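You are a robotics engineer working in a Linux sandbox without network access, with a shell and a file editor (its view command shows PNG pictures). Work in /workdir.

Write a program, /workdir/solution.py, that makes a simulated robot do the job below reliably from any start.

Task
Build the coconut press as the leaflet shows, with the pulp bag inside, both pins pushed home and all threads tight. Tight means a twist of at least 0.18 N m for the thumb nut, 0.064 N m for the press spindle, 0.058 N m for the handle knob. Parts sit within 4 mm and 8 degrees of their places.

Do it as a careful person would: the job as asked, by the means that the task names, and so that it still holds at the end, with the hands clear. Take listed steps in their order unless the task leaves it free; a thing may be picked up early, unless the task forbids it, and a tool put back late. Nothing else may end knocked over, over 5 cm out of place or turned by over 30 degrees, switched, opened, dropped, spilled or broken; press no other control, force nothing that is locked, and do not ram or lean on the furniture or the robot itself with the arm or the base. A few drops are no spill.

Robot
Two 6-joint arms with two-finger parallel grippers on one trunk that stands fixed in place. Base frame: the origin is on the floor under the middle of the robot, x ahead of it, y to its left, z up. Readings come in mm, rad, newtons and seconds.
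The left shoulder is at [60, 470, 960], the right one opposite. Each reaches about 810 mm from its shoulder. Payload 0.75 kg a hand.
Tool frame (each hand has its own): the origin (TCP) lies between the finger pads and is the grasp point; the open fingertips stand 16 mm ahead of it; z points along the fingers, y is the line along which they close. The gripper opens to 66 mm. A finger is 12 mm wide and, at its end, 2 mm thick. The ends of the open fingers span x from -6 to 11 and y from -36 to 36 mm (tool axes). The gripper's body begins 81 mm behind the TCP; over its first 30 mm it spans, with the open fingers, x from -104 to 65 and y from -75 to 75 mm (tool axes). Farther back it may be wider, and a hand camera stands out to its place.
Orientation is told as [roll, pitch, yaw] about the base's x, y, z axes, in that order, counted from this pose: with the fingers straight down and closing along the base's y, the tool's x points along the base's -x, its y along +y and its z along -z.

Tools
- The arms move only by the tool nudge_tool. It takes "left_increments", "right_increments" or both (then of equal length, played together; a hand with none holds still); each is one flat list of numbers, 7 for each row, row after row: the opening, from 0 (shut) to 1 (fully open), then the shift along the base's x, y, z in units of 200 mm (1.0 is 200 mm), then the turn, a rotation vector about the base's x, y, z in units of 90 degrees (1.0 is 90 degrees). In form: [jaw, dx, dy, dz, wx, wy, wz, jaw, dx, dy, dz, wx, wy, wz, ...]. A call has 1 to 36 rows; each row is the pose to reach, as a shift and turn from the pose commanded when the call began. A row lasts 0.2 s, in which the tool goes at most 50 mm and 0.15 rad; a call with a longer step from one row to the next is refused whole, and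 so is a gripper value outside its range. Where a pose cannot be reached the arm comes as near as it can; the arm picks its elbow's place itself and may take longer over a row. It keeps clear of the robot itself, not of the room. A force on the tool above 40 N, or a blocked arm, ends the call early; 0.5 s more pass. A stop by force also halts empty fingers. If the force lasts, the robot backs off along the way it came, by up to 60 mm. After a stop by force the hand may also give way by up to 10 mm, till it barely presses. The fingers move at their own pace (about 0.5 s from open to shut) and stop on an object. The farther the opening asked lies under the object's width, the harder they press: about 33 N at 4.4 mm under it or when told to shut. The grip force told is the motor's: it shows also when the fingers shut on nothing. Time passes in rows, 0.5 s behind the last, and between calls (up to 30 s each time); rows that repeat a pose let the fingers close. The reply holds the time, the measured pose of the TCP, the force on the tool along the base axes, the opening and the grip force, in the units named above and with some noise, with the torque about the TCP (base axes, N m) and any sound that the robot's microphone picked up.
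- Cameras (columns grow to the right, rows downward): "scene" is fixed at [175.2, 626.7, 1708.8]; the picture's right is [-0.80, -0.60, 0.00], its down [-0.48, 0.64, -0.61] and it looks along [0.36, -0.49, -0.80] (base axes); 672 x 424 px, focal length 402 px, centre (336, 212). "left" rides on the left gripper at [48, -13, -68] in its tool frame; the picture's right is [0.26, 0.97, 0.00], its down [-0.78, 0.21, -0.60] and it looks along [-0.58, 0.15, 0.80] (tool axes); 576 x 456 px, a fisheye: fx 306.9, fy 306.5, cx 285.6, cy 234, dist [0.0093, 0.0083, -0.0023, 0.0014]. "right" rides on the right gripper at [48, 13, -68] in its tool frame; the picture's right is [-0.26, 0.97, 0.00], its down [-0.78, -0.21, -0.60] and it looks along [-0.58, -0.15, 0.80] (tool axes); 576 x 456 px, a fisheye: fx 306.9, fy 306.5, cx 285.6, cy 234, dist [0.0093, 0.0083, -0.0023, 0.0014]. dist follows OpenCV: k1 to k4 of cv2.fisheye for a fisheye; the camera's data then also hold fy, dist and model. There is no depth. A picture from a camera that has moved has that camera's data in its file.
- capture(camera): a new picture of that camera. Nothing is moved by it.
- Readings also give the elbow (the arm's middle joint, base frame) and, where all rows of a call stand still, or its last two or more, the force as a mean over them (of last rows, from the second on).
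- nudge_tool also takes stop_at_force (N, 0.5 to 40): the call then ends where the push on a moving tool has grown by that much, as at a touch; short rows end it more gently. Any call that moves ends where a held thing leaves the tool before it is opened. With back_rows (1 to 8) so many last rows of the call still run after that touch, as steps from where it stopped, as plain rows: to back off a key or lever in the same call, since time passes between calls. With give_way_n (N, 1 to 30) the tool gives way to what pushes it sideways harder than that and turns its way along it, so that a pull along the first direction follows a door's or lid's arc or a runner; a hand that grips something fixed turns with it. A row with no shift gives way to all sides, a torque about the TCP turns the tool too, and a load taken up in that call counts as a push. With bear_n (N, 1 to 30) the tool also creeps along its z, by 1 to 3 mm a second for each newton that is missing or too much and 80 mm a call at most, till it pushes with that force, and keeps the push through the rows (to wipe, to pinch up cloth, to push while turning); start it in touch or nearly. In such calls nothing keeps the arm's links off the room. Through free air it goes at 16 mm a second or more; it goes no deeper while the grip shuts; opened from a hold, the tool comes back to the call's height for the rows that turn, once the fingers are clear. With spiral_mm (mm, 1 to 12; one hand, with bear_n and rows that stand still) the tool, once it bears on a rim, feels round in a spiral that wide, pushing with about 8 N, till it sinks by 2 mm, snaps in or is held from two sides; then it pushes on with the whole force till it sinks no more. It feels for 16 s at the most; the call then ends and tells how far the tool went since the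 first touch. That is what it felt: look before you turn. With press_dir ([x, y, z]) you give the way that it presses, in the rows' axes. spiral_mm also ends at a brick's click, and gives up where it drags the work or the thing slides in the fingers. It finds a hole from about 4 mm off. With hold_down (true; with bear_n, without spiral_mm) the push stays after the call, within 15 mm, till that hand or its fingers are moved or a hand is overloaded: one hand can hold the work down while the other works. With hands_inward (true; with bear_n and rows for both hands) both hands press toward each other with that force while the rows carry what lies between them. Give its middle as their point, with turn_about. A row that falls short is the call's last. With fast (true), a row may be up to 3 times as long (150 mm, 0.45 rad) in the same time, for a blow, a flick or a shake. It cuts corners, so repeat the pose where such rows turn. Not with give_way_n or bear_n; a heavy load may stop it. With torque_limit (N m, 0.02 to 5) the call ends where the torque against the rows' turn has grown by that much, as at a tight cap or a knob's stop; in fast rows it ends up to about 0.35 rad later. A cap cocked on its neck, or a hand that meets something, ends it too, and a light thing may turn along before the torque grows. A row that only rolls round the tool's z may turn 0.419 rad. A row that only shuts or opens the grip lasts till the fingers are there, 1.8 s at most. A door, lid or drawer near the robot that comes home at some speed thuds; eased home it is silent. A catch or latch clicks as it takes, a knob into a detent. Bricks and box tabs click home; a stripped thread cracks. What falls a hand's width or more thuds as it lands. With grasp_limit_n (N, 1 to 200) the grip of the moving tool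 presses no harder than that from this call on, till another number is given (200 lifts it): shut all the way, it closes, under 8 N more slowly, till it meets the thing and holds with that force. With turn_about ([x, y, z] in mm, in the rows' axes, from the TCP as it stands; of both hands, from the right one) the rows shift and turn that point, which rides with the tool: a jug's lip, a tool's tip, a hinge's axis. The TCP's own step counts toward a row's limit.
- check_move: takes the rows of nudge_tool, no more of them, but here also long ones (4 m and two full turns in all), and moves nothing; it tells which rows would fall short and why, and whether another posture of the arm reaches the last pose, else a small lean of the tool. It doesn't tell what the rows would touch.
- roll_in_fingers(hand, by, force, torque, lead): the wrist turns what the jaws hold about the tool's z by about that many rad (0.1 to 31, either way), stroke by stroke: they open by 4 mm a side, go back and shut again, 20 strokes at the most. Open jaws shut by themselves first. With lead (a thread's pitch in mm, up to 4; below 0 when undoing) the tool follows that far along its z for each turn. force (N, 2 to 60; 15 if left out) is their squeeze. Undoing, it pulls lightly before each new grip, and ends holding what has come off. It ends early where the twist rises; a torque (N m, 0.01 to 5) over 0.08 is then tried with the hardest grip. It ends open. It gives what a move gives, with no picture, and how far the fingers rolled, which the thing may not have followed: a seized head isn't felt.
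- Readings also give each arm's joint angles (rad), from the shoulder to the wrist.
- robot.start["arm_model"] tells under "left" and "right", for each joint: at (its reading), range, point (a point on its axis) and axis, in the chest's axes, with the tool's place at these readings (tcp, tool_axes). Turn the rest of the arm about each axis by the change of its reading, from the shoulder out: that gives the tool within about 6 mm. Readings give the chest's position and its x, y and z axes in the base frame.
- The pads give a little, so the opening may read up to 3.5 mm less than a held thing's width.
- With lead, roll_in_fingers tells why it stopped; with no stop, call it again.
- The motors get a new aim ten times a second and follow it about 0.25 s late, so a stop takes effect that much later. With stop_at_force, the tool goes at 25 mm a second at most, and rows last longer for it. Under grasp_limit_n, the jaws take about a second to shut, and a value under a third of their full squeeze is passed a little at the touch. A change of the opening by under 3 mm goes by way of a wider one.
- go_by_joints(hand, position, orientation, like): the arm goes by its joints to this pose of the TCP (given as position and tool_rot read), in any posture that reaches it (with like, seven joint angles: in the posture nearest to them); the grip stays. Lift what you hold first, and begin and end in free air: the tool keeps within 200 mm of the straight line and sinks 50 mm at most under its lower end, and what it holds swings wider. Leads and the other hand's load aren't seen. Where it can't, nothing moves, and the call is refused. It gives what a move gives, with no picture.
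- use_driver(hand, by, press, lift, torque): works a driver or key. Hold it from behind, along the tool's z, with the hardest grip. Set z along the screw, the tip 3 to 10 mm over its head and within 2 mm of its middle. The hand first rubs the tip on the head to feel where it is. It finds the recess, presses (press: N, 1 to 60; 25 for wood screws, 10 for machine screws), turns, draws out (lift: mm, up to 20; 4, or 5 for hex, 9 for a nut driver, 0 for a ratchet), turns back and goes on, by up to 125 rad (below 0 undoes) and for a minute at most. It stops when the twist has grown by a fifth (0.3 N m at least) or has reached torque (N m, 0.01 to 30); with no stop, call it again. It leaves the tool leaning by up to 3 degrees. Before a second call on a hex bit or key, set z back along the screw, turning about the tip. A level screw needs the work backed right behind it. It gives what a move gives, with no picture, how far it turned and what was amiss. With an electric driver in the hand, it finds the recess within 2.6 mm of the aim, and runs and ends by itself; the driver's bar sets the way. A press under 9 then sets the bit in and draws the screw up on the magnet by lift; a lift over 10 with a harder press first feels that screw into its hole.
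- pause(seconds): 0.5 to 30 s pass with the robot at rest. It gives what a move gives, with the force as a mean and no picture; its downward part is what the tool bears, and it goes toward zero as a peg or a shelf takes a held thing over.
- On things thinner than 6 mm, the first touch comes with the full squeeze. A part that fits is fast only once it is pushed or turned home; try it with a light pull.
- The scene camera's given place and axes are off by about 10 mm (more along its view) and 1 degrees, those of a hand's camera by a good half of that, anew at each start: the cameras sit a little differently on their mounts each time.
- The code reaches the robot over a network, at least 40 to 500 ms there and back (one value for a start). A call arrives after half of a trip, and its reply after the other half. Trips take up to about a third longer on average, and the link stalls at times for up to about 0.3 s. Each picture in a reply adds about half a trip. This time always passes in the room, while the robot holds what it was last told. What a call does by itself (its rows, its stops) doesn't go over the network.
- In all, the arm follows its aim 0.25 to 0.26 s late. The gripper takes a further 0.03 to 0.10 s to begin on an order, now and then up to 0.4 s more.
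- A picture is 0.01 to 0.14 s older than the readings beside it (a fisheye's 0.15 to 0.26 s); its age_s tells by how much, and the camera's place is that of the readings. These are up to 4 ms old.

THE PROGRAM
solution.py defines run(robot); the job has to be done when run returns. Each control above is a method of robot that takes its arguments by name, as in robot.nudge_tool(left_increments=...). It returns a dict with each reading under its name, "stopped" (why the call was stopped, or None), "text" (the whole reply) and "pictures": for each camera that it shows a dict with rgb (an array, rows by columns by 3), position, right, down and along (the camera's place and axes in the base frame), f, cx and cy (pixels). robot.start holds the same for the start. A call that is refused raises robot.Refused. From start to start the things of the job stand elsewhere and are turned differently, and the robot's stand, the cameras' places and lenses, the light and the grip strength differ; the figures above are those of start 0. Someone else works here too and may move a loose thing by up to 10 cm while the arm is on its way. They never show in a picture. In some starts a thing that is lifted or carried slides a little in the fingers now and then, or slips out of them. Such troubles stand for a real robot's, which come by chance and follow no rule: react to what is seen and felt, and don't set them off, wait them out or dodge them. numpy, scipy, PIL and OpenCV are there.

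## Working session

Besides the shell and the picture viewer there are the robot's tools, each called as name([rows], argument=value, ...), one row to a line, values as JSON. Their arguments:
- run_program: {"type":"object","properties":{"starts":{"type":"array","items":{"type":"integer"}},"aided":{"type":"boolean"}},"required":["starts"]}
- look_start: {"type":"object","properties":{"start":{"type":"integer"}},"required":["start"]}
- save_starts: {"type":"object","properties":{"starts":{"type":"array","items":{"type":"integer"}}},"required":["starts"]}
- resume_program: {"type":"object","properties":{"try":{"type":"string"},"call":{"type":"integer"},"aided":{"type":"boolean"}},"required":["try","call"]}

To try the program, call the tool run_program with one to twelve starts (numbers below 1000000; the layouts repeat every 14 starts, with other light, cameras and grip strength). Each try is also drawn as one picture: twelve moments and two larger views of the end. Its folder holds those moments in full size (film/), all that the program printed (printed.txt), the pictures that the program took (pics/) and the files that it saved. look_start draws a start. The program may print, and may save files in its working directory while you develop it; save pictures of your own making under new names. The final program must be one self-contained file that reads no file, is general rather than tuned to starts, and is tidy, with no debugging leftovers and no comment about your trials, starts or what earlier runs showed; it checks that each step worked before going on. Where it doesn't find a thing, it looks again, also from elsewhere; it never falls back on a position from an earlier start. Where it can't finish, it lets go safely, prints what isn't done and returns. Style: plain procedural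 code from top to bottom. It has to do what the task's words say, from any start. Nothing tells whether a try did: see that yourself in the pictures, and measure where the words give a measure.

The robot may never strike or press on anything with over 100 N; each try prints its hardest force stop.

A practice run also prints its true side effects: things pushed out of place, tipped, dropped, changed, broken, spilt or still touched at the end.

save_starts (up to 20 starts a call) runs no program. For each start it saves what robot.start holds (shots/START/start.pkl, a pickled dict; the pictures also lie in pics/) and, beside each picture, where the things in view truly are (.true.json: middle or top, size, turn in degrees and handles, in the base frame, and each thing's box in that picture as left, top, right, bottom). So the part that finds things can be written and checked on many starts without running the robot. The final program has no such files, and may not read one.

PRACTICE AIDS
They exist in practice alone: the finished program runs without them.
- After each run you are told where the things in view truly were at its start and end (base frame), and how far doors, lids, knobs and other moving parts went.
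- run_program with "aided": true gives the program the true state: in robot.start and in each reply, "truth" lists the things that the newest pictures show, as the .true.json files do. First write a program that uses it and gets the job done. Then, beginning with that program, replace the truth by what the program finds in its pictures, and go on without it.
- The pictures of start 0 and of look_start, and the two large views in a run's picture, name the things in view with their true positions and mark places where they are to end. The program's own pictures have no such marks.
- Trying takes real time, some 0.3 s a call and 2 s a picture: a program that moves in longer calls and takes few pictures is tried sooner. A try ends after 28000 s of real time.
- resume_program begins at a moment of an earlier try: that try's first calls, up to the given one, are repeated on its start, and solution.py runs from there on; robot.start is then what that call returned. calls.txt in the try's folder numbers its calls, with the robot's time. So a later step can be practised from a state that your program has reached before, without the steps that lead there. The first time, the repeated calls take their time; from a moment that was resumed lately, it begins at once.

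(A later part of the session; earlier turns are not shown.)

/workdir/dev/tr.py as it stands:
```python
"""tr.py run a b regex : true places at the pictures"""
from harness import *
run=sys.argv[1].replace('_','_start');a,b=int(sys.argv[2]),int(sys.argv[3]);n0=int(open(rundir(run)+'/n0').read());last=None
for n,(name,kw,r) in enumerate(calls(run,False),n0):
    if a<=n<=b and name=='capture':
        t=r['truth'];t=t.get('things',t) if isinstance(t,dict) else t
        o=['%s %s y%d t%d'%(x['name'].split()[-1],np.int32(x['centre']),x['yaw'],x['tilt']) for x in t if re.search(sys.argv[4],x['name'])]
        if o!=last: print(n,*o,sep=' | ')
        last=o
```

run_program(starts=[42,43,44,45,46,48,36,51,52,39,54,55], aided=true)

```text
start 42: the program ran to its end; ended at 3243 s after 1709 calls; force stops 7, the hardest at 40 N; side effects: none; picture: runs/030_start42/film.png
truly, at the start (base frame, mm): press base middle [609.0, 31.0, 775.0], turned 7.0 degrees; square column middle [626.0, -292.0, 839.0], turned -90.0 degrees; locking pin middle [451.0, -262.0, 766.0], turned -90.0 degrees; thick washer middle [700.0, -364.0, 753.0], turned -147.0 degrees; square column middle [626.0, -362.0, 839.0], turned -90.0 degrees; locking pin middle [451.0, -318.0, 766.0], turned -90.0 degrees; thick washer middle [435.0, -2.0, 743.0], turned 174.0 degrees; milk cup middle [381.0, 415.0, 762.0], turned -155.0 degrees; little sieve middle [497.0, 500.0, 752.0], turned 132.0 degrees; spouted pan middle [643.0, 459.0, 759.0], turned 151.0 degrees; drain dish middle [654.0, 244.0, 763.0], turned -90.0 degrees; perforated barrel middle [494.0, 241.0, 785.0], turned 2.0 degrees; pulp bag middle [423.0, 84.0, 767.0], turned -179.0 degrees; pressure disc middle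 [481.0, 403.0, 770.0], turned -90.0 degrees; cross bar middle [753.0, -333.0, 755.0], turned -60.0 degrees; turning handle middle [564.0, -341.0, 764.0], turned 71.0 degrees
truly, at the end (base frame, mm): press base middle [479.0, 34.0, 775.0], turned 17.0 degrees; square column middle [560.0, 93.0, 849.0], turned 15.0 degrees; locking pin middle [563.0, 82.0, 786.0], turned 14.0 degrees; thick washer middle [560.0, 93.0, 919.0], turned 36.0 degrees; square column middle [378.0, 38.0, 849.0], turned 17.0 degrees; locking pin middle [381.0, 30.0, 786.0], turned 17.0 degrees; thick washer middle [378.0, 39.0, 919.0], turned -177.0 degrees; milk cup middle [498.0, -25.0, 767.0], turned -48.0 degrees; little sieve middle [498.0, -27.0, 783.0], turned -32.0 degrees; spouted pan middle [473.0, 51.0, 813.0], turned 19.0 degrees; drain dish middle [469.0, 67.0, 821.0], turned -132.0 degrees; perforated barrel middle [469.0, 67.0, 847.0], turned 48.0 degrees; pulp bag middle [470.0, 67.0, 839.0], turned -132.0 degrees; pressure disc middle [470.0, 68.0, 872.0], turned 137.0 degrees; cross bar middle [469.0, 66.0, 907.0], turned 17.0 degrees; turning handle middle [537.0, -348.0, 764.0], turned 71.0 degrees

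start 43: the program ran to its end; ended at 1648 s after 658 calls; force stops 0; side effects: none; picture: runs/030_start43/film.png
truly, at the start (base frame, mm): press base middle [516.0, 42.0, 775.0], turned -90.0 degrees; square column middle [576.0, -292.0, 839.0], turned -90.0 degrees; locking pin middle [401.0, -262.0, 766.0], turned -90.0 degrees; thick washer middle [373.0, -406.0, 750.0], turned -167.0 degrees; square column middle [576.0, -362.0, 839.0], turned -90.0 degrees; locking pin middle [401.0, -318.0, 766.0], turned -90.0 degrees; thick washer middle [387.0, -299.0, 753.0], turned -89.0 degrees; milk cup middle [369.0, 61.0, 756.0], turned -83.0 degrees; little sieve middle [451.0, 500.0, 752.0], turned -160.0 degrees; spouted pan middle [601.0, 409.0, 759.0], turned -106.0 degrees; drain dish middle [604.0, 244.0, 763.0], turned -90.0 degrees; perforated barrel middle [349.0, 245.0, 785.0], turned -161.0 degrees; pulp bag middle [335.0, -128.0, 776.0], turned 160.0 degrees; pressure disc middle [339.0, 385.0, 769.0], turned 7.0 degrees; cross bar middle [680.0, -151.0, 755.0], turned -85.0 degrees; turning handle middle [311.0, -288.0, 746.0], turned 86.0 degrees
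truly, at the end (base frame, mm): press base middle [396.0, 26.0, 775.0], turned -93.0 degrees; square column middle [434.0, 119.0, 849.0], turned -93.0 degrees; locking pin middle [425.0, 120.0, 786.0], turned -91.0 degrees; thick washer middle [373.0, -406.0, 749.0], turned -167.0 degrees; square column middle [424.0, -70.0, 849.0], turned -93.0 degrees; locking pin middle [415.0, -70.0, 786.0], turned -94.0 degrees; thick washer middle [386.0, -297.0, 753.0], turned -89.0 degrees; milk cup middle [333.0, 29.0, 767.0], turned -159.0 degrees; little sieve middle [334.0, 28.0, 783.0], turned 120.0 degrees; spouted pan middle [416.0, 25.0, 813.0], turned -93.0 degrees; drain dish middle [429.0, 24.0, 821.0], turned -125.0 degrees; perforated barrel middle [429.0, 25.0, 847.0], turned 30.0 degrees; pressure disc middle [430.0, 24.0, 872.0], turned -177.0 degrees; cross bar middle [685.0, -167.0, 749.0], turned -86.0 degrees; turning handle middle [311.0, -288.0, 746.0], turned 86.0 degrees; thumb nut middle [631.0, -443.0, 747.0], turned -154.0 degrees
Failed: no hand can take the bar to its place @ run:4 go:97 persist:2177

start 44: the program ran to its end; ended at 2187 s after 1066 calls; force stops 0; side effects: none; picture: runs/030_start44/film.png
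truly, at the start (base frame, mm): press base middle [514.0, 15.0, 775.0], turned -88.0 degrees; square column middle [576.0, -292.0, 839.0], turned -90.0 degrees; locking pin middle [401.0, -262.0, 766.0], turned -90.0 degrees; thick washer middle [398.0, -417.0, 743.0], turned -69.0 degrees; square column middle [576.0, -362.0, 839.0], turned -90.0 degrees; locking pin middle [401.0, -318.0, 766.0], turned -90.0 degrees; thick washer middle [470.0, -277.0, 753.0], turned 84.0 degrees; milk cup middle [329.0, 419.0, 761.0], turned -155.0 degrees; little sieve middle [331.0, 216.0, 758.0], turned 79.0 degrees; spouted pan middle [568.0, 454.0, 757.0], turned 162.0 degrees; drain dish middle [614.0, 264.0, 763.0], turned -154.0 degrees; perforated barrel middle [445.0, 214.0, 785.0], turned 123.0 degrees; pulp bag middle [340.0, -14.0, 767.0], turned -152.0 degrees; pressure disc middle [431.0, 388.0, 770.0], turned -91.0 degrees; cross bar middle [446.0, -425.0, 753.0], turned -176.0 degrees; turning handle middle [466.0, -264.0, 762.0], turned 82.0 degrees
truly, at the end (base frame, mm): press base middle [417.0, 10.0, 775.0], turned -86.0 degrees; square column middle [442.0, 107.0, 849.0], turned -86.0 degrees; locking pin middle [434.0, 107.0, 786.0], turned -82.0 degrees; square column middle [456.0, -82.0, 849.0], turned -89.0 degrees; locking pin middle [447.0, -83.0, 786.0], turned -84.0 degrees; thick washer middle [456.0, -83.0, 919.0], turned 173.0 degrees; milk cup middle [353.0, 5.0, 767.0], turned 58.0 degrees; little sieve middle [354.0, 4.0, 783.0], turned -83.0 degrees; spouted pan middle [436.0, 11.0, 813.0], turned -89.0 degrees; drain dish middle [450.0, 11.0, 821.0], turned -171.0 degrees; perforated barrel middle [450.0, 11.0, 847.0], turned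 166.0 degrees; pulp bag middle [451.0, 12.0, 839.0], turned -148.0 degrees; pressure disc middle [450.0, 12.0, 872.0], turned 122.0 degrees; cross bar middle [450.0, 12.0, 907.0], turned 94.0 degrees; turning handle middle [441.0, -497.0, 746.0], turned -180.0 degrees; thumb nut middle [456.0, -82.0, 929.0], turned -92.0 degrees

start 45: the program ran to its end; ended at 1568 s after 643 calls; force stops 1, the hardest at 40 N; side effects: pr column is still touched; picture: runs/030_start45/film.png
truly, at the start (base frame, mm): press base middle [511.0, 28.0, 775.0], turned -90.0 degrees; square column middle [576.0, -292.0, 839.0], turned -90.0 degrees; locking pin middle [401.0, -262.0, 766.0], turned -90.0 degrees; thick washer middle [643.0, -270.0, 753.0], turned 51.0 degrees; square column middle [576.0, -362.0, 839.0], turned -90.0 degrees; locking pin middle [401.0, -318.0, 766.0], turned -90.0 degrees; thick washer middle [624.0, -394.0, 753.0], turned 145.0 degrees; milk cup middle [369.0, 319.0, 766.0], turned -1.0 degrees; little sieve middle [367.0, 240.0, 762.0], turned -59.0 degrees; spouted pan middle [591.0, 455.0, 759.0], turned -96.0 degrees; drain dish middle [605.0, 248.0, 763.0], turned -89.0 degrees; perforated barrel middle [479.0, 239.0, 785.0], turned -89.0 degrees; pulp bag middle [398.0, -174.0, 777.0], turned -90.0 degrees; pressure disc middle [382.0, 482.0, 766.0], turned 61.0 degrees; cross bar middle [693.0, -266.0, 760.0], turned 65.0 degrees; turning handle middle [491.0, -176.0, 756.0], turned -116.0 degrees
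truly, at the end (base frame, mm): press base middle [408.0, 8.0, 775.0], turned -89.0 degrees; square column middle [442.0, 95.0, 903.0], turned -85.0 degrees; locking pin middle [400.0, -263.0, 766.0], turned -90.0 degrees; thick washer middle [643.0, -271.0, 753.0], turned 51.0 degrees; square column middle [443.0, -86.0, 849.0], turned -89.0 degrees; locking pin middle [400.0, -319.0, 766.0], turned -90.0 degrees; thick washer middle [624.0, -395.0, 753.0], turned 145.0 degrees; milk cup middle [369.0, 319.0, 766.0], turned -1.0 degrees; little sieve middle [367.0, 240.0, 762.0], turned -59.0 degrees; spouted pan middle [591.0, 455.0, 759.0], turned -96.0 degrees; drain dish middle [605.0, 248.0, 763.0], turned -89.0 degrees; perforated barrel middle [479.0, 239.0, 785.0], turned -89.0 degrees; pulp bag middle [398.0, -175.0, 777.0], turned -90.0 degrees; pressure disc middle [382.0, 482.0, 766.0], turned 61.0 degrees; cross bar middle [693.0, -267.0, 760.0], turned 65.0 degrees; turning handle middle [489.0, -180.0, 756.0], turned -115.0 degrees
Failed: the column 2 does not go in @ run:4 go:97 persist:2177

start 46: the program ran to its end; ended at 1978 s after 832 calls; force stops 0; side effects: none; picture: runs/030_start46/film.png
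truly, at the start (base frame, mm): press base middle [526.0, -8.0, 775.0], turned 95.0 degrees; square column middle [526.0, -342.0, 839.0], turned -90.0 degrees; locking pin middle [351.0, -312.0, 766.0], turned -90.0 degrees; thick washer middle [301.0, -116.0, 743.0], turned -62.0 degrees; square column middle [526.0, -412.0, 839.0], turned -90.0 degrees; locking pin middle [351.0, -368.0, 766.0], turned -90.0 degrees; thick washer middle [434.0, -337.0, 753.0], turned -33.0 degrees; milk cup middle [281.0, 238.0, 762.0], turned 0.0 degrees; little sieve middle [283.0, 64.0, 752.0], turned -45.0 degrees; spouted pan middle [518.0, 361.0, 759.0], turned -2.0 degrees; drain dish middle [554.0, 194.0, 763.0], turned -90.0 degrees; perforated barrel middle [428.0, 188.0, 785.0], turned -90.0 degrees; pulp bag middle [364.0, -201.0, 777.0], turned -7.0 degrees; pressure disc middle [384.0, 425.0, 767.0], turned 130.0 degrees; cross bar middle [650.0, -320.0, 749.0], turned 95.0 degrees; turning handle middle [443.0, -422.0, 761.0], turned 133.0 degrees
truly, at the end (base frame, mm): press base middle [447.0, -30.0, 775.0], turned 90.0 degrees; square column middle [413.0, 65.0, 849.0], turned -89.0 degrees; locking pin middle [423.0, 65.0, 786.0], turned 90.0 degrees; thick washer middle [414.0, 65.0, 919.0], turned 40.0 degrees; square column middle [415.0, -125.0, 849.0], turned -91.0 degrees; locking pin middle [425.0, -125.0, 786.0], turned 90.0 degrees; thick washer middle [415.0, -125.0, 919.0], turned -51.0 degrees; milk cup middle [511.0, -30.0, 767.0], turned 106.0 degrees; little sieve middle [511.0, -29.0, 783.0], turned -134.0 degrees; spouted pan middle [429.0, -30.0, 813.0], turned 92.0 degrees; drain dish middle [414.0, -30.0, 821.0], turned -86.0 degrees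; perforated barrel middle [416.0, -30.0, 847.0], turned -27.0 degrees; pulp bag middle [415.0, -29.0, 839.0], turned -65.0 degrees; pressure disc middle [417.0, -31.0, 872.0], turned -34.0 degrees; cross bar middle [414.0, -29.0, 907.0], turned 90.0 degrees; turning handle middle [443.0, -422.0, 761.0], turned 133.0 degrees

start 48: the program ran to its end; ended at 2534 s after 1172 calls; force stops 7, the hardest at 40 N; side effects: none; picture: runs/030_start48/film.png
truly, at the start (base frame, mm): press base middle [484.0, -22.0, 775.0], turned -3.0 degrees; square column middle [526.0, -342.0, 839.0], turned -90.0 degrees; locking pin middle [351.0, -312.0, 766.0], turned -90.0 degrees; thick washer middle [264.0, -345.0, 743.0], turned -70.0 degrees; square column middle [526.0, -412.0, 839.0], turned -90.0 degrees; locking pin middle [351.0, -368.0, 766.0], turned -90.0 degrees; thick washer middle [315.0, 26.0, 743.0], turned 141.0 degrees; milk cup middle [458.0, 446.0, 756.0], turned -69.0 degrees; little sieve middle [300.0, 110.0, 757.0], turned -171.0 degrees; spouted pan middle [534.0, 340.0, 759.0], turned -90.0 degrees; drain dish middle [554.0, 194.0, 763.0], turned -90.0 degrees; perforated barrel middle [428.0, 188.0, 785.0], turned -90.0 degrees; pulp bag middle [448.0, -198.0, 777.0], turned -130.0 degrees; pressure disc middle [285.0, 317.0, 768.0], turned -8.0 degrees; cross bar middle [659.0, -367.0, 761.0], turned -171.0 degrees; turning handle middle [337.0, -484.0, 753.0], turned -82.0 degrees
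truly, at the end (base frame, mm): press base middle [404.0, -46.0, 775.0], turned 2.0 degrees; square column middle [497.0, -9.0, 849.0], turned -1.0 degrees; locking pin middle [498.0, -19.0, 786.0], turned 4.0 degrees; thick washer middle [307.0, -16.0, 919.0], turned -145.0 degrees; square column middle [307.0, -17.0, 849.0], turned -178.0 degrees; locking pin middle [308.0, -26.0, 786.0], turned 5.0 degrees; thick washer middle [497.0, -9.0, 919.0], turned -173.0 degrees; milk cup middle [407.0, -108.0, 767.0], turned 112.0 degrees; little sieve middle [407.0, -106.0, 783.0], turned -138.0 degrees; spouted pan middle [404.0, -26.0, 813.0], turned 3.0 degrees; drain dish middle [403.0, -14.0, 821.0], turned -111.0 degrees; perforated barrel middle [402.0, -14.0, 847.0], turned -58.0 degrees; pulp bag middle [400.0, -15.0, 839.0], turned -54.0 degrees; pressure disc middle [402.0, -13.0, 872.0], turned 116.0 degrees; cross bar middle [402.0, -12.0, 907.0], turned -178.0 degrees; turning handle middle [336.0, -486.0, 752.0], turned -81.0 degrees

start 36: the program ran to its end; ended at 2288 s after 1228 calls; force stops 5, the hardest at 40 N; side effects: none; picture: runs/030_start36/film.png
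truly, at the start (base frame, mm): press base middle [491.0, 23.0, 775.0], turned -179.0 degrees; square column middle [576.0, -292.0, 839.0], turned -90.0 degrees; locking pin middle [401.0, -262.0, 766.0], turned -90.0 degrees; thick washer middle [390.0, -197.0, 753.0], turned 106.0 degrees; square column middle [576.0, -362.0, 839.0], turned -90.0 degrees; locking pin middle [401.0, -318.0, 766.0], turned -90.0 degrees; thick washer middle [546.0, -128.0, 753.0], turned -147.0 degrees; milk cup middle [384.0, 306.0, 766.0], turned -90.0 degrees; little sieve middle [331.0, 92.0, 752.0], turned -3.0 degrees; spouted pan middle [575.0, 449.0, 759.0], turned 124.0 degrees; drain dish middle [604.0, 244.0, 763.0], turned -90.0 degrees; perforated barrel middle [478.0, 238.0, 785.0], turned -90.0 degrees; pulp bag middle [353.0, -395.0, 777.0], turned 31.0 degrees; pressure disc middle [396.0, 441.0, 770.0], turned -54.0 degrees; cross bar middle [719.0, -266.0, 754.0], turned -65.0 degrees; turning handle middle [682.0, -101.0, 746.0], turned 6.0 degrees
truly, at the end (base frame, mm): press base middle [446.0, -13.0, 775.0], turned -177.0 degrees; square column middle [543.0, -41.0, 849.0], turned 0.0 degrees; locking pin middle [542.0, -32.0, 786.0], turned 179.0 degrees; thick washer middle [353.0, -51.0, 919.0], turned 5.0 degrees; square column middle [353.0, -52.0, 849.0], turned -177.0 degrees; locking pin middle [352.0, -42.0, 786.0], turned -172.0 degrees; thick washer middle [542.0, -41.0, 919.0], turned 179.0 degrees; milk cup middle [444.0, 49.0, 767.0], turned -58.0 degrees; little sieve middle [444.0, 50.0, 783.0], turned 134.0 degrees; spouted pan middle [449.0, -33.0, 813.0], turned -179.0 degrees; drain dish middle [449.0, -46.0, 821.0], turned -68.0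 degrees; perforated barrel middle [450.0, -45.0, 847.0], turned -55.0 degrees; pulp bag middle [449.0, -46.0, 839.0], turned 167.0 degrees; pressure disc middle [449.0, -46.0, 872.0], turned 159.0 degrees; cross bar middle [447.0, -46.0, 907.0], turned -177.0 degrees; turning handle middle [682.0, -101.0, 746.0], turned 6.0 degrees

start 51: the program ran to its end; ended at 3990 s after 2525 calls; force stops 508, the hardest at 40 N; side effects: none; picture: runs/030_start51/film.png
truly, at the start (base frame, mm): press base middle [505.0, 53.0, 775.0], turned 3.0 degrees; square column middle [576.0, -292.0, 839.0], turned -90.0 degrees; locking pin middle [401.0, -262.0, 766.0], turned -90.0 degrees; thick washer middle [614.0, -345.0, 753.0], turned -163.0 degrees; square column middle [576.0, -362.0, 839.0], turned -90.0 degrees; locking pin middle [401.0, -318.0, 766.0], turned -90.0 degrees; thick washer middle [543.0, -130.0, 753.0], turned -179.0 degrees; milk cup middle [354.0, 299.0, 766.0], turned -129.0 degrees; little sieve middle [336.0, 146.0, 752.0], turned 168.0 degrees; spouted pan middle [569.0, 442.0, 759.0], turned 24.0 degrees; drain dish middle [604.0, 244.0, 763.0], turned -90.0 degrees; perforated barrel middle [478.0, 238.0, 785.0], turned -90.0 degrees; pulp bag middle [398.0, -174.0, 777.0], turned -90.0 degrees; pressure disc middle [352.0, 457.0, 769.0], turned 161.0 degrees; cross bar middle [672.0, -178.0, 763.0], turned 169.0 degrees; turning handle middle [511.0, -327.0, 764.0], turned -90.0 degrees
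truly, at the end (base frame, mm): press base middle [444.0, 4.0, 775.0], turned -5.0 degrees; square column middle [542.0, 28.0, 849.0], turned -5.0 degrees; locking pin middle [540.0, 14.0, 785.0], turned -7.0 degrees; thick washer middle [353.0, 44.0, 919.0], turned -76.0 degrees; square column middle [353.0, 45.0, 850.0], turned 175.0 degrees; locking pin middle [352.0, 34.0, 786.0], turned -6.0 degrees; thick washer middle [542.0, 28.0, 919.0], turned 178.0 degrees; milk cup middle [438.0, -59.0, 767.0], turned -87.0 degrees; little sieve middle [437.0, -59.0, 783.0], turned -62.0 degrees; spouted pan middle [444.0, 23.0, 813.0], turned -6.0 degrees; drain dish middle [446.0, 37.0, 821.0], turned -93.0 degrees; perforated barrel middle [444.0, 39.0, 847.0], turned -110.0 degrees; pulp bag middle [445.0, 39.0, 839.0], turned -139.0 degrees; pressure disc middle [444.0, 39.0, 872.0], turned -129.0 degrees; cross bar middle [448.0, 36.0, 907.0], turned 175.0 degrees; turning handle middle [514.0, -329.0, 764.0], turned -89.0 degrees
Failed: the nut 1 is not where it was @ run:4 go:97 persist:2177

start 52: the program ran to its end; ended at 2121 s after 994 calls; force stops 0; side effects: none; picture: runs/030_start52/film.png
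truly, at the start (base frame, mm): press base middle [516.0, 14.0, 775.0], turned -92.0 degrees; square column middle [576.0, -292.0, 839.0], turned -90.0 degrees; locking pin middle [401.0, -262.0, 766.0], turned -90.0 degrees; thick washer middle [444.0, -327.0, 753.0], turned 120.0 degrees; square column middle [576.0, -362.0, 839.0], turned -90.0 degrees; locking pin middle [401.0, -318.0, 766.0], turned -90.0 degrees; thick washer middle [465.0, -180.0, 753.0], turned 62.0 degrees; milk cup middle [384.0, 306.0, 766.0], turned -90.0 degrees; little sieve middle [352.0, 100.0, 752.0], turned 178.0 degrees; spouted pan middle [587.0, 463.0, 758.0], turned 30.0 degrees; drain dish middle [604.0, 244.0, 763.0], turned -90.0 degrees; perforated barrel middle [478.0, 238.0, 785.0], turned -90.0 degrees; pulp bag middle [347.0, -124.0, 777.0], turned -100.0 degrees; pressure disc middle [386.0, 414.0, 770.0], turned -71.0 degrees; cross bar middle [721.0, -179.0, 754.0], turned 125.0 degrees; turning handle middle [520.0, -469.0, 746.0], turned -175.0 degrees
truly, at the end (base frame, mm): press base middle [411.0, 4.0, 775.0], turned -93.0 degrees; square column middle [448.0, 97.0, 849.0], turned -96.0 degrees; locking pin middle [439.0, 98.0, 786.0], turned -89.0 degrees; thick washer middle [440.0, -93.0, 919.0], turned 167.0 degrees; square column middle [440.0, -93.0, 849.0], turned -93.0 degrees; locking pin middle [430.0, -92.0, 786.0], turned -92.0 degrees; milk cup middle [348.0, 6.0, 767.0], turned -167.0 degrees; little sieve middle [348.0, 5.0, 783.0], turned -94.0 degrees; spouted pan middle [429.0, 2.0, 813.0], turned -94.0 degrees; drain dish middle [442.0, 1.0, 821.0], turned -140.0 degrees; perforated barrel middle [443.0, 2.0, 847.0], turned -62.0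 degrees; pulp bag middle [442.0, 2.0, 839.0], turned 4.0 degrees; pressure disc middle [443.0, 1.0, 872.0], turned 151.0 degrees; cross bar middle [444.0, 2.0, 907.0], turned -93.0 degrees; turning handle middle [520.0, -469.0, 746.0], turned -175.0 degrees; thumb nut middle [448.0, 97.0, 929.0], turned 77.0 degrees

start 39: the program ran to its end; ended at 2780 s after 1329 calls; force stops 2, the hardest at 40 N; side effects: none; picture: runs/030_start39/film.png
truly, at the start (base frame, mm): press base middle [603.0, 29.0, 775.0], turned -13.0 degrees; square column middle [626.0, -292.0, 839.0], turned -90.0 degrees; locking pin middle [451.0, -262.0, 766.0], turned -90.0 degrees; thick washer middle [544.0, -147.0, 753.0], turned -13.0 degrees; square column middle [626.0, -362.0, 839.0], turned -90.0 degrees; locking pin middle [451.0, -318.0, 766.0], turned -90.0 degrees; thick washer middle [717.0, -474.0, 743.0], turned -19.0 degrees; milk cup middle [379.0, 408.0, 762.0], turned -23.0 degrees; little sieve middle [409.0, 203.0, 762.0], turned 110.0 degrees; spouted pan middle [650.0, 471.0, 757.0], turned -75.0 degrees; drain dish middle [654.0, 244.0, 763.0], turned -90.0 degrees; perforated barrel middle [535.0, 261.0, 785.0], turned -174.0 degrees; pulp bag middle [420.0, -166.0, 777.0], turned 15.0 degrees; pressure disc middle [494.0, 493.0, 765.0], turned -118.0 degrees; cross bar middle [691.0, -262.0, 767.0], turned -90.0 degrees; turning handle middle [458.0, -461.0, 746.0], turned -68.0 degrees
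truly, at the end (base frame, mm): press base middle [441.0, 10.0, 776.0], turned 13.0 degrees; square column middle [525.0, 65.0, 851.0], turned 9.0 degrees; locking pin middle [528.0, 55.0, 787.0], turned 12.0 degrees; thick washer middle [523.0, 66.0, 920.0], turned -45.0 degrees; square column middle [339.0, 24.0, 847.0], turned 13.0 degrees; locking pin middle [343.0, 13.0, 784.0], turned 11.0 degrees; milk cup middle [456.0, -52.0, 768.0], turned 83.0 degrees; little sieve middle [458.0, -53.0, 785.0], turned -14.0 degrees; spouted pan middle [434.0, 30.0, 813.0], turned 13.0 degrees; drain dish middle [431.0, 45.0, 820.0], turned -109.0 degrees; perforated barrel middle [432.0, 45.0, 846.0], turned -177.0 degrees; pulp bag middle [434.0, 45.0, 839.0], turned -64.0 degrees; pressure disc middle [431.0, 46.0, 871.0], turned 90.0 degrees; cross bar middle [431.0, 46.0, 907.0], turned -168.0 degrees; turning handle middle [458.0, -462.0, 746.0], turned -68.0 degrees; thumb nut middle [523.0, 66.0, 930.0], turned -92.0 degrees

start 54: the program ran to its end; ended at 1948 s after 862 calls; force stops 0; side effects: none; picture: runs/030_start54/film.png
truly, at the start (base frame, mm): press base middle [461.0, -22.0, 775.0], turned -90.0 degrees; square column middle [526.0, -342.0, 839.0], turned -90.0 degrees; locking pin middle [351.0, -312.0, 766.0], turned -90.0 degrees; thick washer middle [484.0, -521.0, 743.0], turned -70.0 degrees; square column middle [526.0, -412.0, 839.0], turned -90.0 degrees; locking pin middle [351.0, -368.0, 766.0], turned -90.0 degrees; thick washer middle [427.0, -513.0, 743.0], turned -23.0 degrees; milk cup middle [300.0, 245.0, 766.0], turned -178.0 degrees; little sieve middle [352.0, 447.0, 752.0], turned -10.0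 degrees; spouted pan middle [522.0, 413.0, 758.0], turned -106.0 degrees; drain dish middle [566.0, 205.0, 763.0], turned -83.0 degrees; perforated barrel middle [428.0, 188.0, 785.0], turned -90.0 degrees; pulp bag middle [323.0, -481.0, 773.0], turned -51.0 degrees; pressure disc middle [294.0, 71.0, 760.0], turned -75.0 degrees; cross bar middle [591.0, -312.0, 767.0], turned -90.0 degrees; turning handle middle [685.0, -260.0, 746.0], turned 50.0 degrees
truly, at the end (base frame, mm): press base middle [373.0, -33.0, 775.0], turned -88.0 degrees; square column middle [402.0, 64.0, 849.0], turned 89.0 degrees; locking pin middle [393.0, 63.0, 786.0], turned -87.0 degrees; thick washer middle [410.0, -127.0, 919.0], turned -38.0 degrees; square column middle [410.0, -126.0, 849.0], turned -88.0 degrees; locking pin middle [401.0, -127.0, 786.0], turned -83.0 degrees; milk cup middle [311.0, -34.0, 767.0], turned 109.0 degrees; little sieve middle [312.0, -34.0, 783.0], turned -128.0 degrees; spouted pan middle [392.0, -31.0, 813.0], turned -88.0 degrees; drain dish middle [407.0, -29.0, 821.0], turned -78.0 degrees; perforated barrel middle [406.0, -29.0, 847.0], turned -55.0 degrees; pulp bag middle [406.0, -32.0, 839.0], turned 129.0 degrees; pressure disc middle [407.0, -29.0, 872.0], turned -86.0 degrees; cross bar middle [406.0, -31.0, 907.0], turned -88.0 degrees; turning handle middle [685.0, -260.0, 746.0], turned 50.0 degrees; thumb nut middle [402.0, 64.0, 929.0], turned 115.0 degrees

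start 55: the program ran to its end; ended at 1473 s after 543 calls; force stops 1, the hardest at 40 N; side effects: none; picture: runs/030_start55/film.png
truly, at the start (base frame, mm): press base middle [519.0, -39.0, 775.0], turned 0.0 degrees; square column middle [526.0, -342.0, 839.0], turned -90.0 degrees; locking pin middle [351.0, -312.0, 766.0], turned -90.0 degrees; thick washer middle [628.0, -462.0, 743.0], turned -109.0 degrees; square column middle [526.0, -412.0, 839.0], turned -90.0 degrees; locking pin middle [351.0, -368.0, 766.0], turned -90.0 degrees; thick washer middle [450.0, -584.0, 743.0], turned 170.0 degrees; milk cup middle [306.0, 266.0, 766.0], turned -83.0 degrees; little sieve middle [310.0, 71.0, 752.0], turned 44.0 degrees; spouted pan middle [554.0, 371.0, 759.0], turned 103.0 degrees; drain dish middle [554.0, 194.0, 763.0], turned -90.0 degrees; perforated barrel middle [428.0, 188.0, 785.0], turned -90.0 degrees; pulp bag middle [348.0, -224.0, 777.0], turned -90.0 degrees; pressure disc middle [298.0, 368.0, 770.0], turned 150.0 degrees; cross bar middle [672.0, -274.0, 749.0], turned 104.0 degrees; turning handle middle [602.0, -459.0, 754.0], turned 7.0 degrees
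truly, at the end (base frame, mm): press base middle [393.0, -63.0, 775.0], turned 0.0 degrees; square column middle [492.0, -79.0, 792.0], turned 1.0 degrees; locking pin middle [351.0, -312.0, 766.0], turned -90.0 degrees; thick washer middle [628.0, -462.0, 743.0], turned -109.0 degrees; square column middle [526.0, -412.0, 839.0], turned -90.0 degrees; locking pin middle [351.0, -368.0, 766.0], turned -90.0 degrees; thick washer middle [450.0, -584.0, 743.0], turned 170.0 degrees; milk cup middle [306.0, 266.0, 766.0], turned -83.0 degrees; little sieve middle [334.0, 166.0, 762.0], turned 89.0 degrees; spouted pan middle [554.0, 371.0, 759.0], turned 103.0 degrees; drain dish middle [554.0, 194.0, 763.0], turned -90.0 degrees; perforated barrel middle [428.0, 188.0, 785.0], turned -90.0 degrees; pulp bag middle [348.0, -224.0, 777.0], turned -90.0 degrees; pressure disc middle [298.0, 368.0, 770.0], turned 150.0 degrees; cross bar middle [672.0, -274.0, 749.0], turned 104.0 degrees; turning handle middle [602.0, -459.0, 754.0], turned 7.0 degrees
Failed: no hand can take the column 1 to its place @ run:4 go:97 persist:2177
```

```bash
cd /workdir/dev; cp -r ../src src030; ./R 030 1500
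```

```text
== 030_start36
<88 STOCK spindle 0.34> <99 LOCATE spindle 0.36 [ 428.1 -202.2 760.1] 0.11> <110 LOCATE spindle 0.28 [ 665.1 -104.7 749. ] 0.03> <118 LOCATE spindle 0.25 [364.9 288.9 749.9] 0.99> <118 clear sieve> <138 clear nut 1> <172 TEXT stopped in row 16 (right hand): the held thing left the tool; the commanded pose > <172 STOPPED stopped in row 16 (right hand): the held thing left the tool; the commanded po> <188 LOCATE base 0.70 [460.7 -1.9 741. ] 1.00> <202 TEXT stopped in row 4 (right hand): the force on the tool passed its limit at 40 N (th> <202 STOPPED stopped in row 4 (right hand): the force on the tool passed its limit at 40 N > <204 TEXT stopped in row 6 (right hand): the force on the tool passed its limit at 40 N (th> <204 STOPPED stopped in row 6 (right hand): the force on the tool passed its limit at 40 N > <206 TEXT stopped in row 6 (right hand): the force on the tool passed its limit at 40 N (th> <206 STOPPED stopped in row 6 (right hand): the force on the tool passed its limit at 40 N > <221 LOCATE base 0.67 [447.5 -16. 740.6] 1.00> column1@252 ~~~~<287 FAILED the column 2 does not go in> column2@314 pin1@375(2.4,-0.0,3) pin2@423 cup@462 sieve@502 pan@549(0.7,2.0,1) dish@591(0.5,2.2,1) barrel@627(1.9,0.8,0) bag@702 disc@751(1.5,0.1,0) <766 LOCATE bar 0.91 [ 687. -280.2 740.7] 1.00> <781 LOCATE bar 0.75 [ 697.7 -273.5 741. ] 1.00> <801 TEXT stopped in row 4 (right hand): the force on the tool passed its limit at 40 N (th> <801 STOPPED stopped in row 4 (right hand): the fo
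== 030_start39
<88 STOCK dish 0.41> <97 LOCATE dish 0.59 [664.2 243.8 749.9] 1.00> <122 LOCATE base 0.65 [560. 25. 741.5] 1.00> <149 LOCATE base 0.68 [512.3 23. 741.4] 1.00> <174 LOCATE base 0.16 [468.6 23.6 734.4] 1.00> <234 LOCATE base 0.68 [469.5 20. 741.4] 1.00> <243 TEXT stopped in row 12 (left hand): the force on the tool passed its limit at 40 N (th> <243 STOPPED stopped in row 12 (left hand): the force on the tool passed its limit at 40 N > <245 TEXT stopped in row 12 (left hand): the force on the tool passed its limit at 40 N (th> <245 STOPPED stopped in row 12 (left hand): the force on the tool passed its limit at 40 N > <247 TEXT left hand out of reach, approached as far as the arm can: row 10 (row 10: joint 2> <247 STOPPED None ['left hand out of reach, approached as far as the arm can: row 10 (row 1> <249 TEXT left hand out of reach, approached as far as the arm can: row 4 (row 4: joint 2 a> <249 STOPPED None ['left hand out of reach, approached as far as the arm can: row 4 (row 4:> <264 LOCATE base 0.71 [451.2 9.7 741.3] 1.00> <267 FAILED the base is not where it was> <279 LOCATE base 0.64 [450.9 9.7 741.2] 1.00> ~~~~<335 FAILED the column 1 does not go in> column1@362 column2@396(2.5,-1.5,1) pin1@446 pin2@489 ~~cup@524(1.9,3.8,1) <524 FAILED the cup does not sit in its place> <537 LOCATE cup 0.63 [463.3 -50.7 753.8] 1.00> sieve@571(2.3,2.4,1) ~pan@625(0.2,4.4,0) <625 FAILED the pan does not sit in its place> <637 LOCATE pan 0.66 [442.8 41.8 804. ] 1.00> dish@670(1.7,1.6,1) ba
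== 030_start42
<88 clear bag> <112 clear washer 2> <134 clear knob> <154 FAILED the knob could not be put in as it was held> <164 LOCATE knob 0.78 [ 437.4 -395.1 749.8] 0.99> <173 TEXT stopped in row 8 (left hand): the force on the tool passed its limit at 40 N (the> <173 STOPPED stopped in row 8 (left hand): the force on the tool passed its limit at 40 N (> <191 LOCATE base 0.21 [550. 37.7 739.8] 1.00> <251 LOCATE base 0.71 [549.2 38. 741. ] 1.00> <262 TEXT stopped in row 12 (left hand): the force on the tool passed its limit at 40 N (th> <262 STOPPED stopped in row 12 (left hand): the force on the tool passed its limit at 40 N > <281 LOCATE base 0.15 [481.6 36.5 734.5] 1.00> <341 LOCATE base 0.70 [482.2 35.3 741.1] 1.00> column1@396 column2@437 pin1@495 pin2@548(1.7,-1.1,1) ~cup@589(1.0,2.6,2) ~sieve@619 ~pan@661(1.7,2.6,1) dish@697 <700 FAILED the barrel is not where it was> <711 LOCATE barrel 0.88 [472.4 297.7 751. ] 1.00> barrel@752(1.0,1.7,0) bag@814 disc@869(2.6,-0.9,2) <884 LOCATE bar 0.78 [ 760.8 -321.9 747.4] 1.00> <900 LOCATE bar 0.76 [ 761.2 -315.3 747.6] 1.00> <916 TEXT stopped in row 6 (right hand): the force on the tool passed its limit at 40 N (th> <916 STOPPED stopped in row 6 (right hand): the force on the tool passed its limit at 40 N > <919 TEXT stopped in row 4 (right hand): the force on the tool passed its limit at 40 N (th> <919 STOPPED stopped in row 4 (right hand): the force on the tool passed its limit at 40 N > <921 TEXT stopped in row 4 (right hand): the force on
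== 030_start43
<87 clear cup> <108 clear nut 1> <153 LOCATE base 0.66 [487.8 26.4 741. ] 1.00> <178 LOCATE base 0.51 [423. 36.9 740.3] 1.00> <202 LOCATE base 0.55 [401.8 23.3 740.9] 1.00> ~column1@253 column2@288 pin1@334 pin2@383(2.9,-0.4,1) cup@411 sieve@442 pan@469 dish@507(0.7,1.6,0) barrel@542(0.8,3.6,0) <542 FAILED the barrel does not sit in its place> <555 LOCATE barrel 0.62 [434.9 21. 813. ] 1.00> bag@599 disc@634 <649 LOCATE bar 0.77 [ 691.4 -171.6 741.3] 1.00> <649 FAILED no hand can take the bar to its place> <651 FAILED no hand can take the bar to its place> <653 FAILED no hand can take the bar to its place> <655 FAILED no hand can take the bar to its place> <657 FAILED no hand can take the bar to its place> <658 FAILED no hand can take the bar to its place> <658 FAILED no hand can take the bar to its place> <658 FAILED no hand can take the bar to its place>
== 030_start44
<87 STOCK washer 1 0.35> <87 STOCK washer 2 0.34> <96 LOCATE washer 1 0.37 [ 615. -424.5 737.6] 1.00> <107 LOCATE washer 1 0.31 [ 489.4 -114.3 743.5] 1.00> <116 LOCATE washer 1 0.34 [ 648.5 -423.8 739.8] 0.86> <127 LOCATE washer 2 0.31 [ 597.2 -113.5 737.9] 0.99> <136 LOCATE washer 2 0.39 [ 647.8 -421. 738.4] 0.98> <148 LOCATE washer 2 0.29 [ 596.4 -114.2 736.6] 1.00> <148 clear bag> <193 LOCATE base 0.66 [481.4 12.7 741.2] 1.00> <217 LOCATE base 0.63 [431.3 -6. 740.4] 1.00> <240 LOCATE base 0.66 [416.6 7.9 741.1] 1.00> column1@273 column2@321 pin1@363 pin2@415 cup@444(1.1,2.7,2) sieve@474(1.6,-0.4,1) pan@506(1.2,2.8,2) dish@543(1.3,1.7,0) barrel@579 bag@627(1.6,0.3,1) disc@673(0.9,-0.9,4) ~~bar@735 <735 clear handle> <815 LOCATE washer 1 0.91 [ 468.8 -280.7 750.7] 1.00> washer1@844 <902 LOCATE washer 2 0.75 [ 396.4 -418.1 739.6] 1.00> washer2@931 nut1@961(1.3,7.3,1) <1065 TIGHT nut 1 True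 1.55 -1.31 0.01 -0.82>
== 030_start45
<87 clear nut 2> <134 LOCATE base 0.72 [483.6 23.3 741.1] 1.00> <145 TEXT stopped in row 5 (right hand): the force on the tool passed its limit at 40 N (th> <145 STOPPED stopped in row 5 (right hand): the force on the tool passed its limit at 40 N > <162 LOCATE base 0.65 [425.4 0.9 740.7] 1.00> <171 TEXT left hand out of reach, approached as far as the arm can: row 1 (row 1: the arm c> <184 LOCATE base 0.67 [412.7 11.9 741. ] 1.00> ~~~~<225 FAILED the column 1 does not go in> ~column1@260 ~~~~<327 FAILED the column 2 does not go in> ~~~~<369 FAILED the column 2 does not go in> ~~~~<415 FAILED the column 2 does not go in> ~~~~<461 FAILED the column 2 does not go in> ~~~~<507 FAILED the column 2 does not go in> ~~~~<553 FAILED the column 2 does not go in> ~~~~<599 FAILED the column 2 does not go in> ~~~~<643 FAILED the column 2 does not go in>
== 030_start46
<114 LOCATE base 0.69 [491.6 -0.5 741.2] 1.00> <136 LOCATE base 0.63 [449. -28.2 741.1] 1.00> column1@168 column2@204 <204 clear spindle> pin1@269 <269 clear barrel> pin2@350 cup@384(1.8,1.0,1) sieve@411 pan@438(0.7,1.6,2) dish@473 barrel@505 bag@558(1.8,-0.9,2) ~disc@609(2.5,0.1,0) bar@652(0.9,-1.7,1) washer1@683 ~washer2@716 ~nut1@745(0.9,7.9,1) <831 TIGHT nut 1 True 1.34 -0.20 0.01 -0.25>
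== 030_start48
<86 clear washer 1> <109 clear spindle> <157 LOCATE base 0.67 [437.8 -17.1 741.6] 1.00> <170 TEXT left hand out of reach, approached as far as the arm can: row 9 (row 9: joint 2 a> <170 STOPPED None ['left hand out of reach, approached as far as the arm can: row 9 (row 9:> <171 TEXT stopped (left hand): the force on the tool passed its limit at 40 N (the readings> <172 TEXT left hand out of reach, approached as far as the arm can: row 5 (row 5: joint 2 a> <172 STOPPED None ['left hand out of reach, approached as far as the arm can: row 5 (row 5:> <174 TEXT left hand out of reach, approached as far as the arm can: row 5 (row 5: joint 2 a> <174 STOPPED None ['left hand out of reach, approached as far as the arm can: row 5 (row 5:> <190 LOCATE base 0.70 [411.9 -31.5 741. ] 1.00> <198 TEXT stopped in row 4 (right hand): the force on the tool passed its limit at 40 N (th> <198 STOPPED stopped in row 4 (right hand): the force on the tool passed its limit at 40 N > <200 TEXT stopped in row 4 (right hand): the force on the tool passed its limit at 40 N (th> <200 STOPPED stopped in row 4 (right hand): the force on the tool passed its limit at 40 N > <202 TEXT stopped in row 4 (right hand): the force on the tool passed its limit at 40 N (th> <202 STOPPED stopped in row 4 (right hand): the force on the tool passed its limit at 40 N > <204 TEXT stopped in row 4 (right hand): the force on the tool passed its limit at 40 N (th> <204 STOPPED stopped in row 4 (right hand): the force on the t
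== 030_start51
<87 clear sieve> <105 clear knob> <158 LOCATE base 0.64 [465.2 51.4 741.7] 1.00> <171 TEXT stopped in row 9 (left hand): the force on the tool passed its limit at 40 N (the> <171 STOPPED stopped in row 9 (left hand): the force on the tool passed its limit at 40 N (> <186 LOCATE base 0.66 [422. 3.8 740.1] 1.00> <208 LOCATE base 0.67 [407.2 19.6 740.5] 1.00> ~~~~column1@260 column2@302 pin1@346(1.6,-0.4,1) pin2@391 cup@422 sieve@463(2.0,0.2,1) pan@494(2.3,3.1,1) dish@535(1.9,1.3,1) barrel@576 bag@627 disc@676 <699 FAILED the fingers missed the bar> <710 LOCATE bar 0.83 [ 674.4 -160.1 750.7] 1.00> bar@751(0.5,-1.8,0) washer1@786 washer2@819 nut1@850(0.3,6.1,0) <851 TEXT stopped in row 25 (left hand): the force on the tool passed its limit at 40 N (th> <851 STOPPED stopped in row 25 (left hand): the force on the tool passed its limit at 40 N > <853 TEXT stopped in row 7 (left hand): the force on the tool passed its limit at 40 N (the> <853 STOPPED stopped in row 7 (left hand): the force on the tool passed its limit at 40 N (> <855 TEXT stopped in row 5 (left hand): the force on the tool passed its limit at 40 N (the> <855 STOPPED stopped in row 5 (left hand): the force on the tool passed its limit at 40 N (> <857 TEXT stopped in row 5 (left hand): the force on the tool passed its limit at 40 N (the> <857 STOPPED stopped in row 5 (left hand): the force on the tool passed its limit at 40 N (> <859 TEXT stopped in row 4 (left hand): the force on the tool passed its limit at 40 N (th
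== 030_start52
<86 clear sieve> <106 clear bag> <129 clear nut 2> <176 LOCATE base 0.59 [484.6 8.3 740.8] 1.00> <199 LOCATE base 0.57 [431.3 22.1 740.2] 1.00> <223 LOCATE base 0.63 [413.5 6.6 741.2] 1.00> column1@276 ~column2@313 ~pin1@366 pin2@407 cup@436(1.8,2.1,0) sieve@474 pan@516(1.6,2.0,2) dish@556(2.7,2.3,0) ~barrel@601(2.9,1.2,0) bag@647 disc@703(1.3,-1.1,4) <719 LOCATE bar 0.65 [ 689.9 -137.8 749.7] 1.00> <735 LOCATE bar 0.73 [ 637.9 -143.6 752.8] 1.00> ~bar@785 washer1@818 washer2@852 nut1@885(1.0,6.3,0) <993 TIGHT nut 1 True 1.25 -0.64 0.02 -0.17>
== 030_start54
<87 clear disc> <135 LOCATE base 0.61 [429.8 -31. 740.9] 1.00> <157 LOCATE base 0.60 [382.7 -44.3 740.9] 1.00> <182 LOCATE base 0.67 [372.2 -33.8 741. ] 1.00> column1@221 column2@256 pin1@295 pin2@346 cup@370 sieve@405(1.6,1.1,1) pan@440 dish@473(0.5,1.5,0) barrel@510 bag@570 disc@622 bar@658 washer1@696 washer2@729 nut1@763(0.8,7.3,0) <861 TIGHT nut 1 True 1.79 -0.12 0.02 -0.27>
== 030_start55
<88 STOCK washer 2 0.26> <98 LOCATE washer 2 0.23 [ 627.2 -190.1 740. ] 0.93> <107 LOCATE washer 2 0.22 [ 632.3 -432.4 738.2] 1.00> <107 clear sieve> <129 clear nut 2> <174 LOCATE base 0.65 [469.8 -50.2 741.3] 1.00> <199 LOCATE base 0.68 [427.4 -56.7 741.2] 1.00> <208 TEXT stopped in row 9 (right hand): the force on the tool passed its limit at 40 N (th> <208 STOPPED stopped in row 9 (right hand): the force on the tool passed its limit at 40 N > <224 LOCATE base 0.64 [395.1 -63.2 741. ] 1.00> ~~<269 FAILED the column 1 is not seen where it was put> <282 LOCATE column 1 0.38 [ 533.2 -342.7 748.3] 0.99> <341 LOCATE column 1 0.22 [ 474.4 -429.6 755.8] 0.99> <350 LOCATE column 1 0.36 [ 378.5 -165.3 749.6] -0.00> <358 LOCATE column 1 0.37 [ 440.6 -330.7 755.1] -0.02> <371 FAILED the fingers missed the column 1> <382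 LOCATE column 1 0.28 [ 571.9 -390.2 748.1] 1.00> <442 LOCATE column 1 0.19 [ 531.5 -343.3 748.7] 0.99> <450 LOCATE column 1 0.31 [ 437.2 -330.5 756. ] -0.06> <453 FAILED the column 1 is not where it was> <464 LOCATE column 1 0.36 [ 380.5 -361.3 749.8] 1.00> <524 LOCATE column 1 0.40 [ 378.7 -165.4 750.7] -0.02> <535 LOCATE column 1 0.36 [ 551.3 -426.9 750.8] 1.00> <543 LOCATE column 1 0.32 [ 293.3 -427. 747.1] -0.00> <543 FAILED no hand can take the column 1 to its place> <543 FAILED no hand can take the column 1 to its place> <543 FAILED no hand can take the column 1 to its place> <543 FAILED no hand can take the column 1 to its place> <543 FAILED no hand can take the
```

```bash
cd /workdir/dev; sed -i 's/PLACED|FAILED|TEXT|LOCATE|STOCK|STOPPED|wiggled|clear|TIGHT/PLACED|FAILED|LOCATE|STOCK|STOPPED|wiggled|clear|TIGHT|DRAW|SWIVEL|LAY/; s/    elif w\[2\]==.wiggled.: o.append(.~.)/&\n    elif w[2]=="STOPPED": o.append("!"+w[0]+("r" if "reach" in l else "s" if "left the" in l else ""))/' R; sed -i "s/\"STOPPED\"/'STOPPED'/; s/\"!\"/'!'/; s/\"r\" if \"reach\"/'r' if 'reach'/; s/\"s\" if \"left the\"/'s' if 'left the'/; s/else \"\"))/else ''))/" R; sed -i 's/\[:${2:-900}\]/[${3:-0}:${2:-900}]/' R; for s in 36 39 42 48; do ./R 030_start$s 2600 500; done
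```

```text
== 030_start36
9,0.8,0) bag@702 disc@751(1.5,0.1,0) <751 DRAW bar 42.85 34.15 3.06 [-94.3 0. 18. ] [-77.3 -20.7 0. ]> <766 LOCATE bar 0.91 [ 687. -280.2 740.7] 1.00> <766 DRAW bar 40.45 34.22 3.18 [94.3 0. 18. ] [24.1 6.5 0. ]> <781 LOCATE bar 0.75 [ 697.7 -273.5 741. ] 1.00> !801 !803 bar@837 washer1@878 washer2@917 nut1@947(1.1,8.0,0) <1227 TIGHT nut 1 True 2.17 0.65 0.01 -0.30>
== 030_start39
n2@489 ~~cup@524(1.9,3.8,1) <524 FAILED the cup does not sit in its place> <537 LOCATE cup 0.63 [463.3 -50.7 753.8] 1.00> sieve@571(2.3,2.4,1) ~pan@625(0.2,4.4,0) <625 FAILED the pan does not sit in its place> <637 LOCATE pan 0.66 [442.8 41.8 804. ] 1.00> dish@670(1.7,1.6,1) barrel@705(2.1,1.6,2) bag@759(1.3,-0.6,3) disc@800 <822 FAILED the fingers missed the bar> <833 LOCATE bar 0.93 [ 701.4 -263.3 758.9] 1.00> <833 DRAW bar 34.73 27.16 0.77 [-94.3 0. 18. ] [-56.6 -56.6 0. ]> <849 LOCATE bar 0.41 [ 685.9 -378.6 748.3] 0.99> <907 LOCATE bar 0.64 [ 713.4 -344.7 757.6] 1.00> bar@947(0.7,-1.7,1) washer1@977 washer2@1009 ~~~~<1042 FAILED the nut 1 does not go in> ~~~~nut1@1081(0.3,6.8,1) <1328 TIGHT nut 1 True 0.87 -0.41 0.01 -0.40>
== 030_start42
e@619 ~pan@661(1.7,2.6,1) dish@697 <700 FAILED the barrel is not where it was> <711 LOCATE barrel 0.88 [472.4 297.7 751. ] 1.00> barrel@752(1.0,1.7,0) bag@814 disc@869(2.6,-0.9,2) <869 DRAW bar 42.68 41.25 1.73 [94.3 0. 18. ] [-24.1 -6.5 0. ]> <884 LOCATE bar 0.78 [ 760.8 -321.9 747.4] 1.00> <884 DRAW bar 41.03 33.44 1.23 [94.3 0. 18. ] [-17.7 -17.7 0. ]> <900 LOCATE bar 0.76 [ 761.2 -315.3 747.6] 1.00> !916 !919 !921 !923 !925 ~~bar@974 <978 FAILED the washer 1 is not where it was> <989 LOCATE washer 1 0.85 [ 675.9 -372.1 751.6] 1.00> washer1@1047 washer2@1077 <1080 FAILED the nut 1 is not where it was> <1090 LOCATE nut 1 0.76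 [ 662.2 -132.5 751. ] 1.00> ~nut1@1155(1.1,6.2,0) <1708 TIGHT nut 1 True 1.16 -0.24 0.00 -3.32>
== 030_start48
```

```bash
cd /workdir/dev; ./L 030_45 296 327 "slide|lined|wiggled|grip|saw|PLAN|meet" | head -70; python tr.py 030_45 296 327 "column|base" | tail -8
```

```text
300 saw base 0.72 chi 0 [-0.3 -0.3 -0.] [-0. 0. 0.1]
300 saw column 2 0.87 chi 1 [0.6 -1.2 1.] [-1. -0.2 0.3]
302 saw base 0.77 chi 1 [0. -0.4 0.1] [-0. 0. 0.1]
302 saw column 2 0.87 chi 0 [-0.1 -0.3 0.2] [-0.2 0.1 0.]
302 saw column 2 0.87 chi 0 [-0. -0.1 0.] [-0.1 0. 0.]
304 saw base 0.73 chi 0 [0.2 -0.2 0.1] [-0. 0. 0.1]
304 saw column 2 0.85 chi 0 [-0. -0. 0.] [-0. 0. 0.]
306 saw base 0.75 chi 0 [0.2 -0.1 0.] [-0. 0. 0.]
306 saw column 2 0.86 chi 0 [0. 0.1 -0.] [0. -0. 0.]
316 lined [-1.8 1.8 -1.7 0.5 0. 0.1]
317 slide [-6.3 -2.1 41.1] 33.19
318 wiggled [-4.7 1. 41.5]
319 slide [-8.3 -0.1 41.1] 34.53
320 saw base 0.78 chi 0 [0.1 -0.2 0.] [-0. 0. 0.1]
320 saw column 2 0.88 chi 0 [-0.4 -0.1 -0.1] [-0.1 0.2 0.]
321 wiggled [-5.2 1. 41.]
322 slide [-7.8 1.5 41.1] 34.02
323 wiggled [-4.7 0.6 41.1]
324 slide [-7.5 1.1 41.2] 34.11
325 wiggled [-5.7 -0.6 40.9]
326 slide [-7.9 -1.9 41.] 33.91
300 | base [408   8 775] y-89 t0 | column [ 320    1 1011] y-102 t11 | column [443 -86 849] y-89 t0
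302 | base [408   8 775] y-89 t0 | column [438 102 905] y-87 t2 | column [443 -86 849] y-89 t0
304 | base [408   8 775] y-89 t0 | column [441 100 897] y-87 t1 | column [443 -86 849] y-89 t0
306 | base [408   8 775] y-89 t0 | column [441 101 891] y-87 t1 | column [443 -86 849] y-89 t0
320 | base [408   8 775] y-89 t0 | column [442  97 890] y-87 t2 | column [443 -86 849] y-89 t0
```

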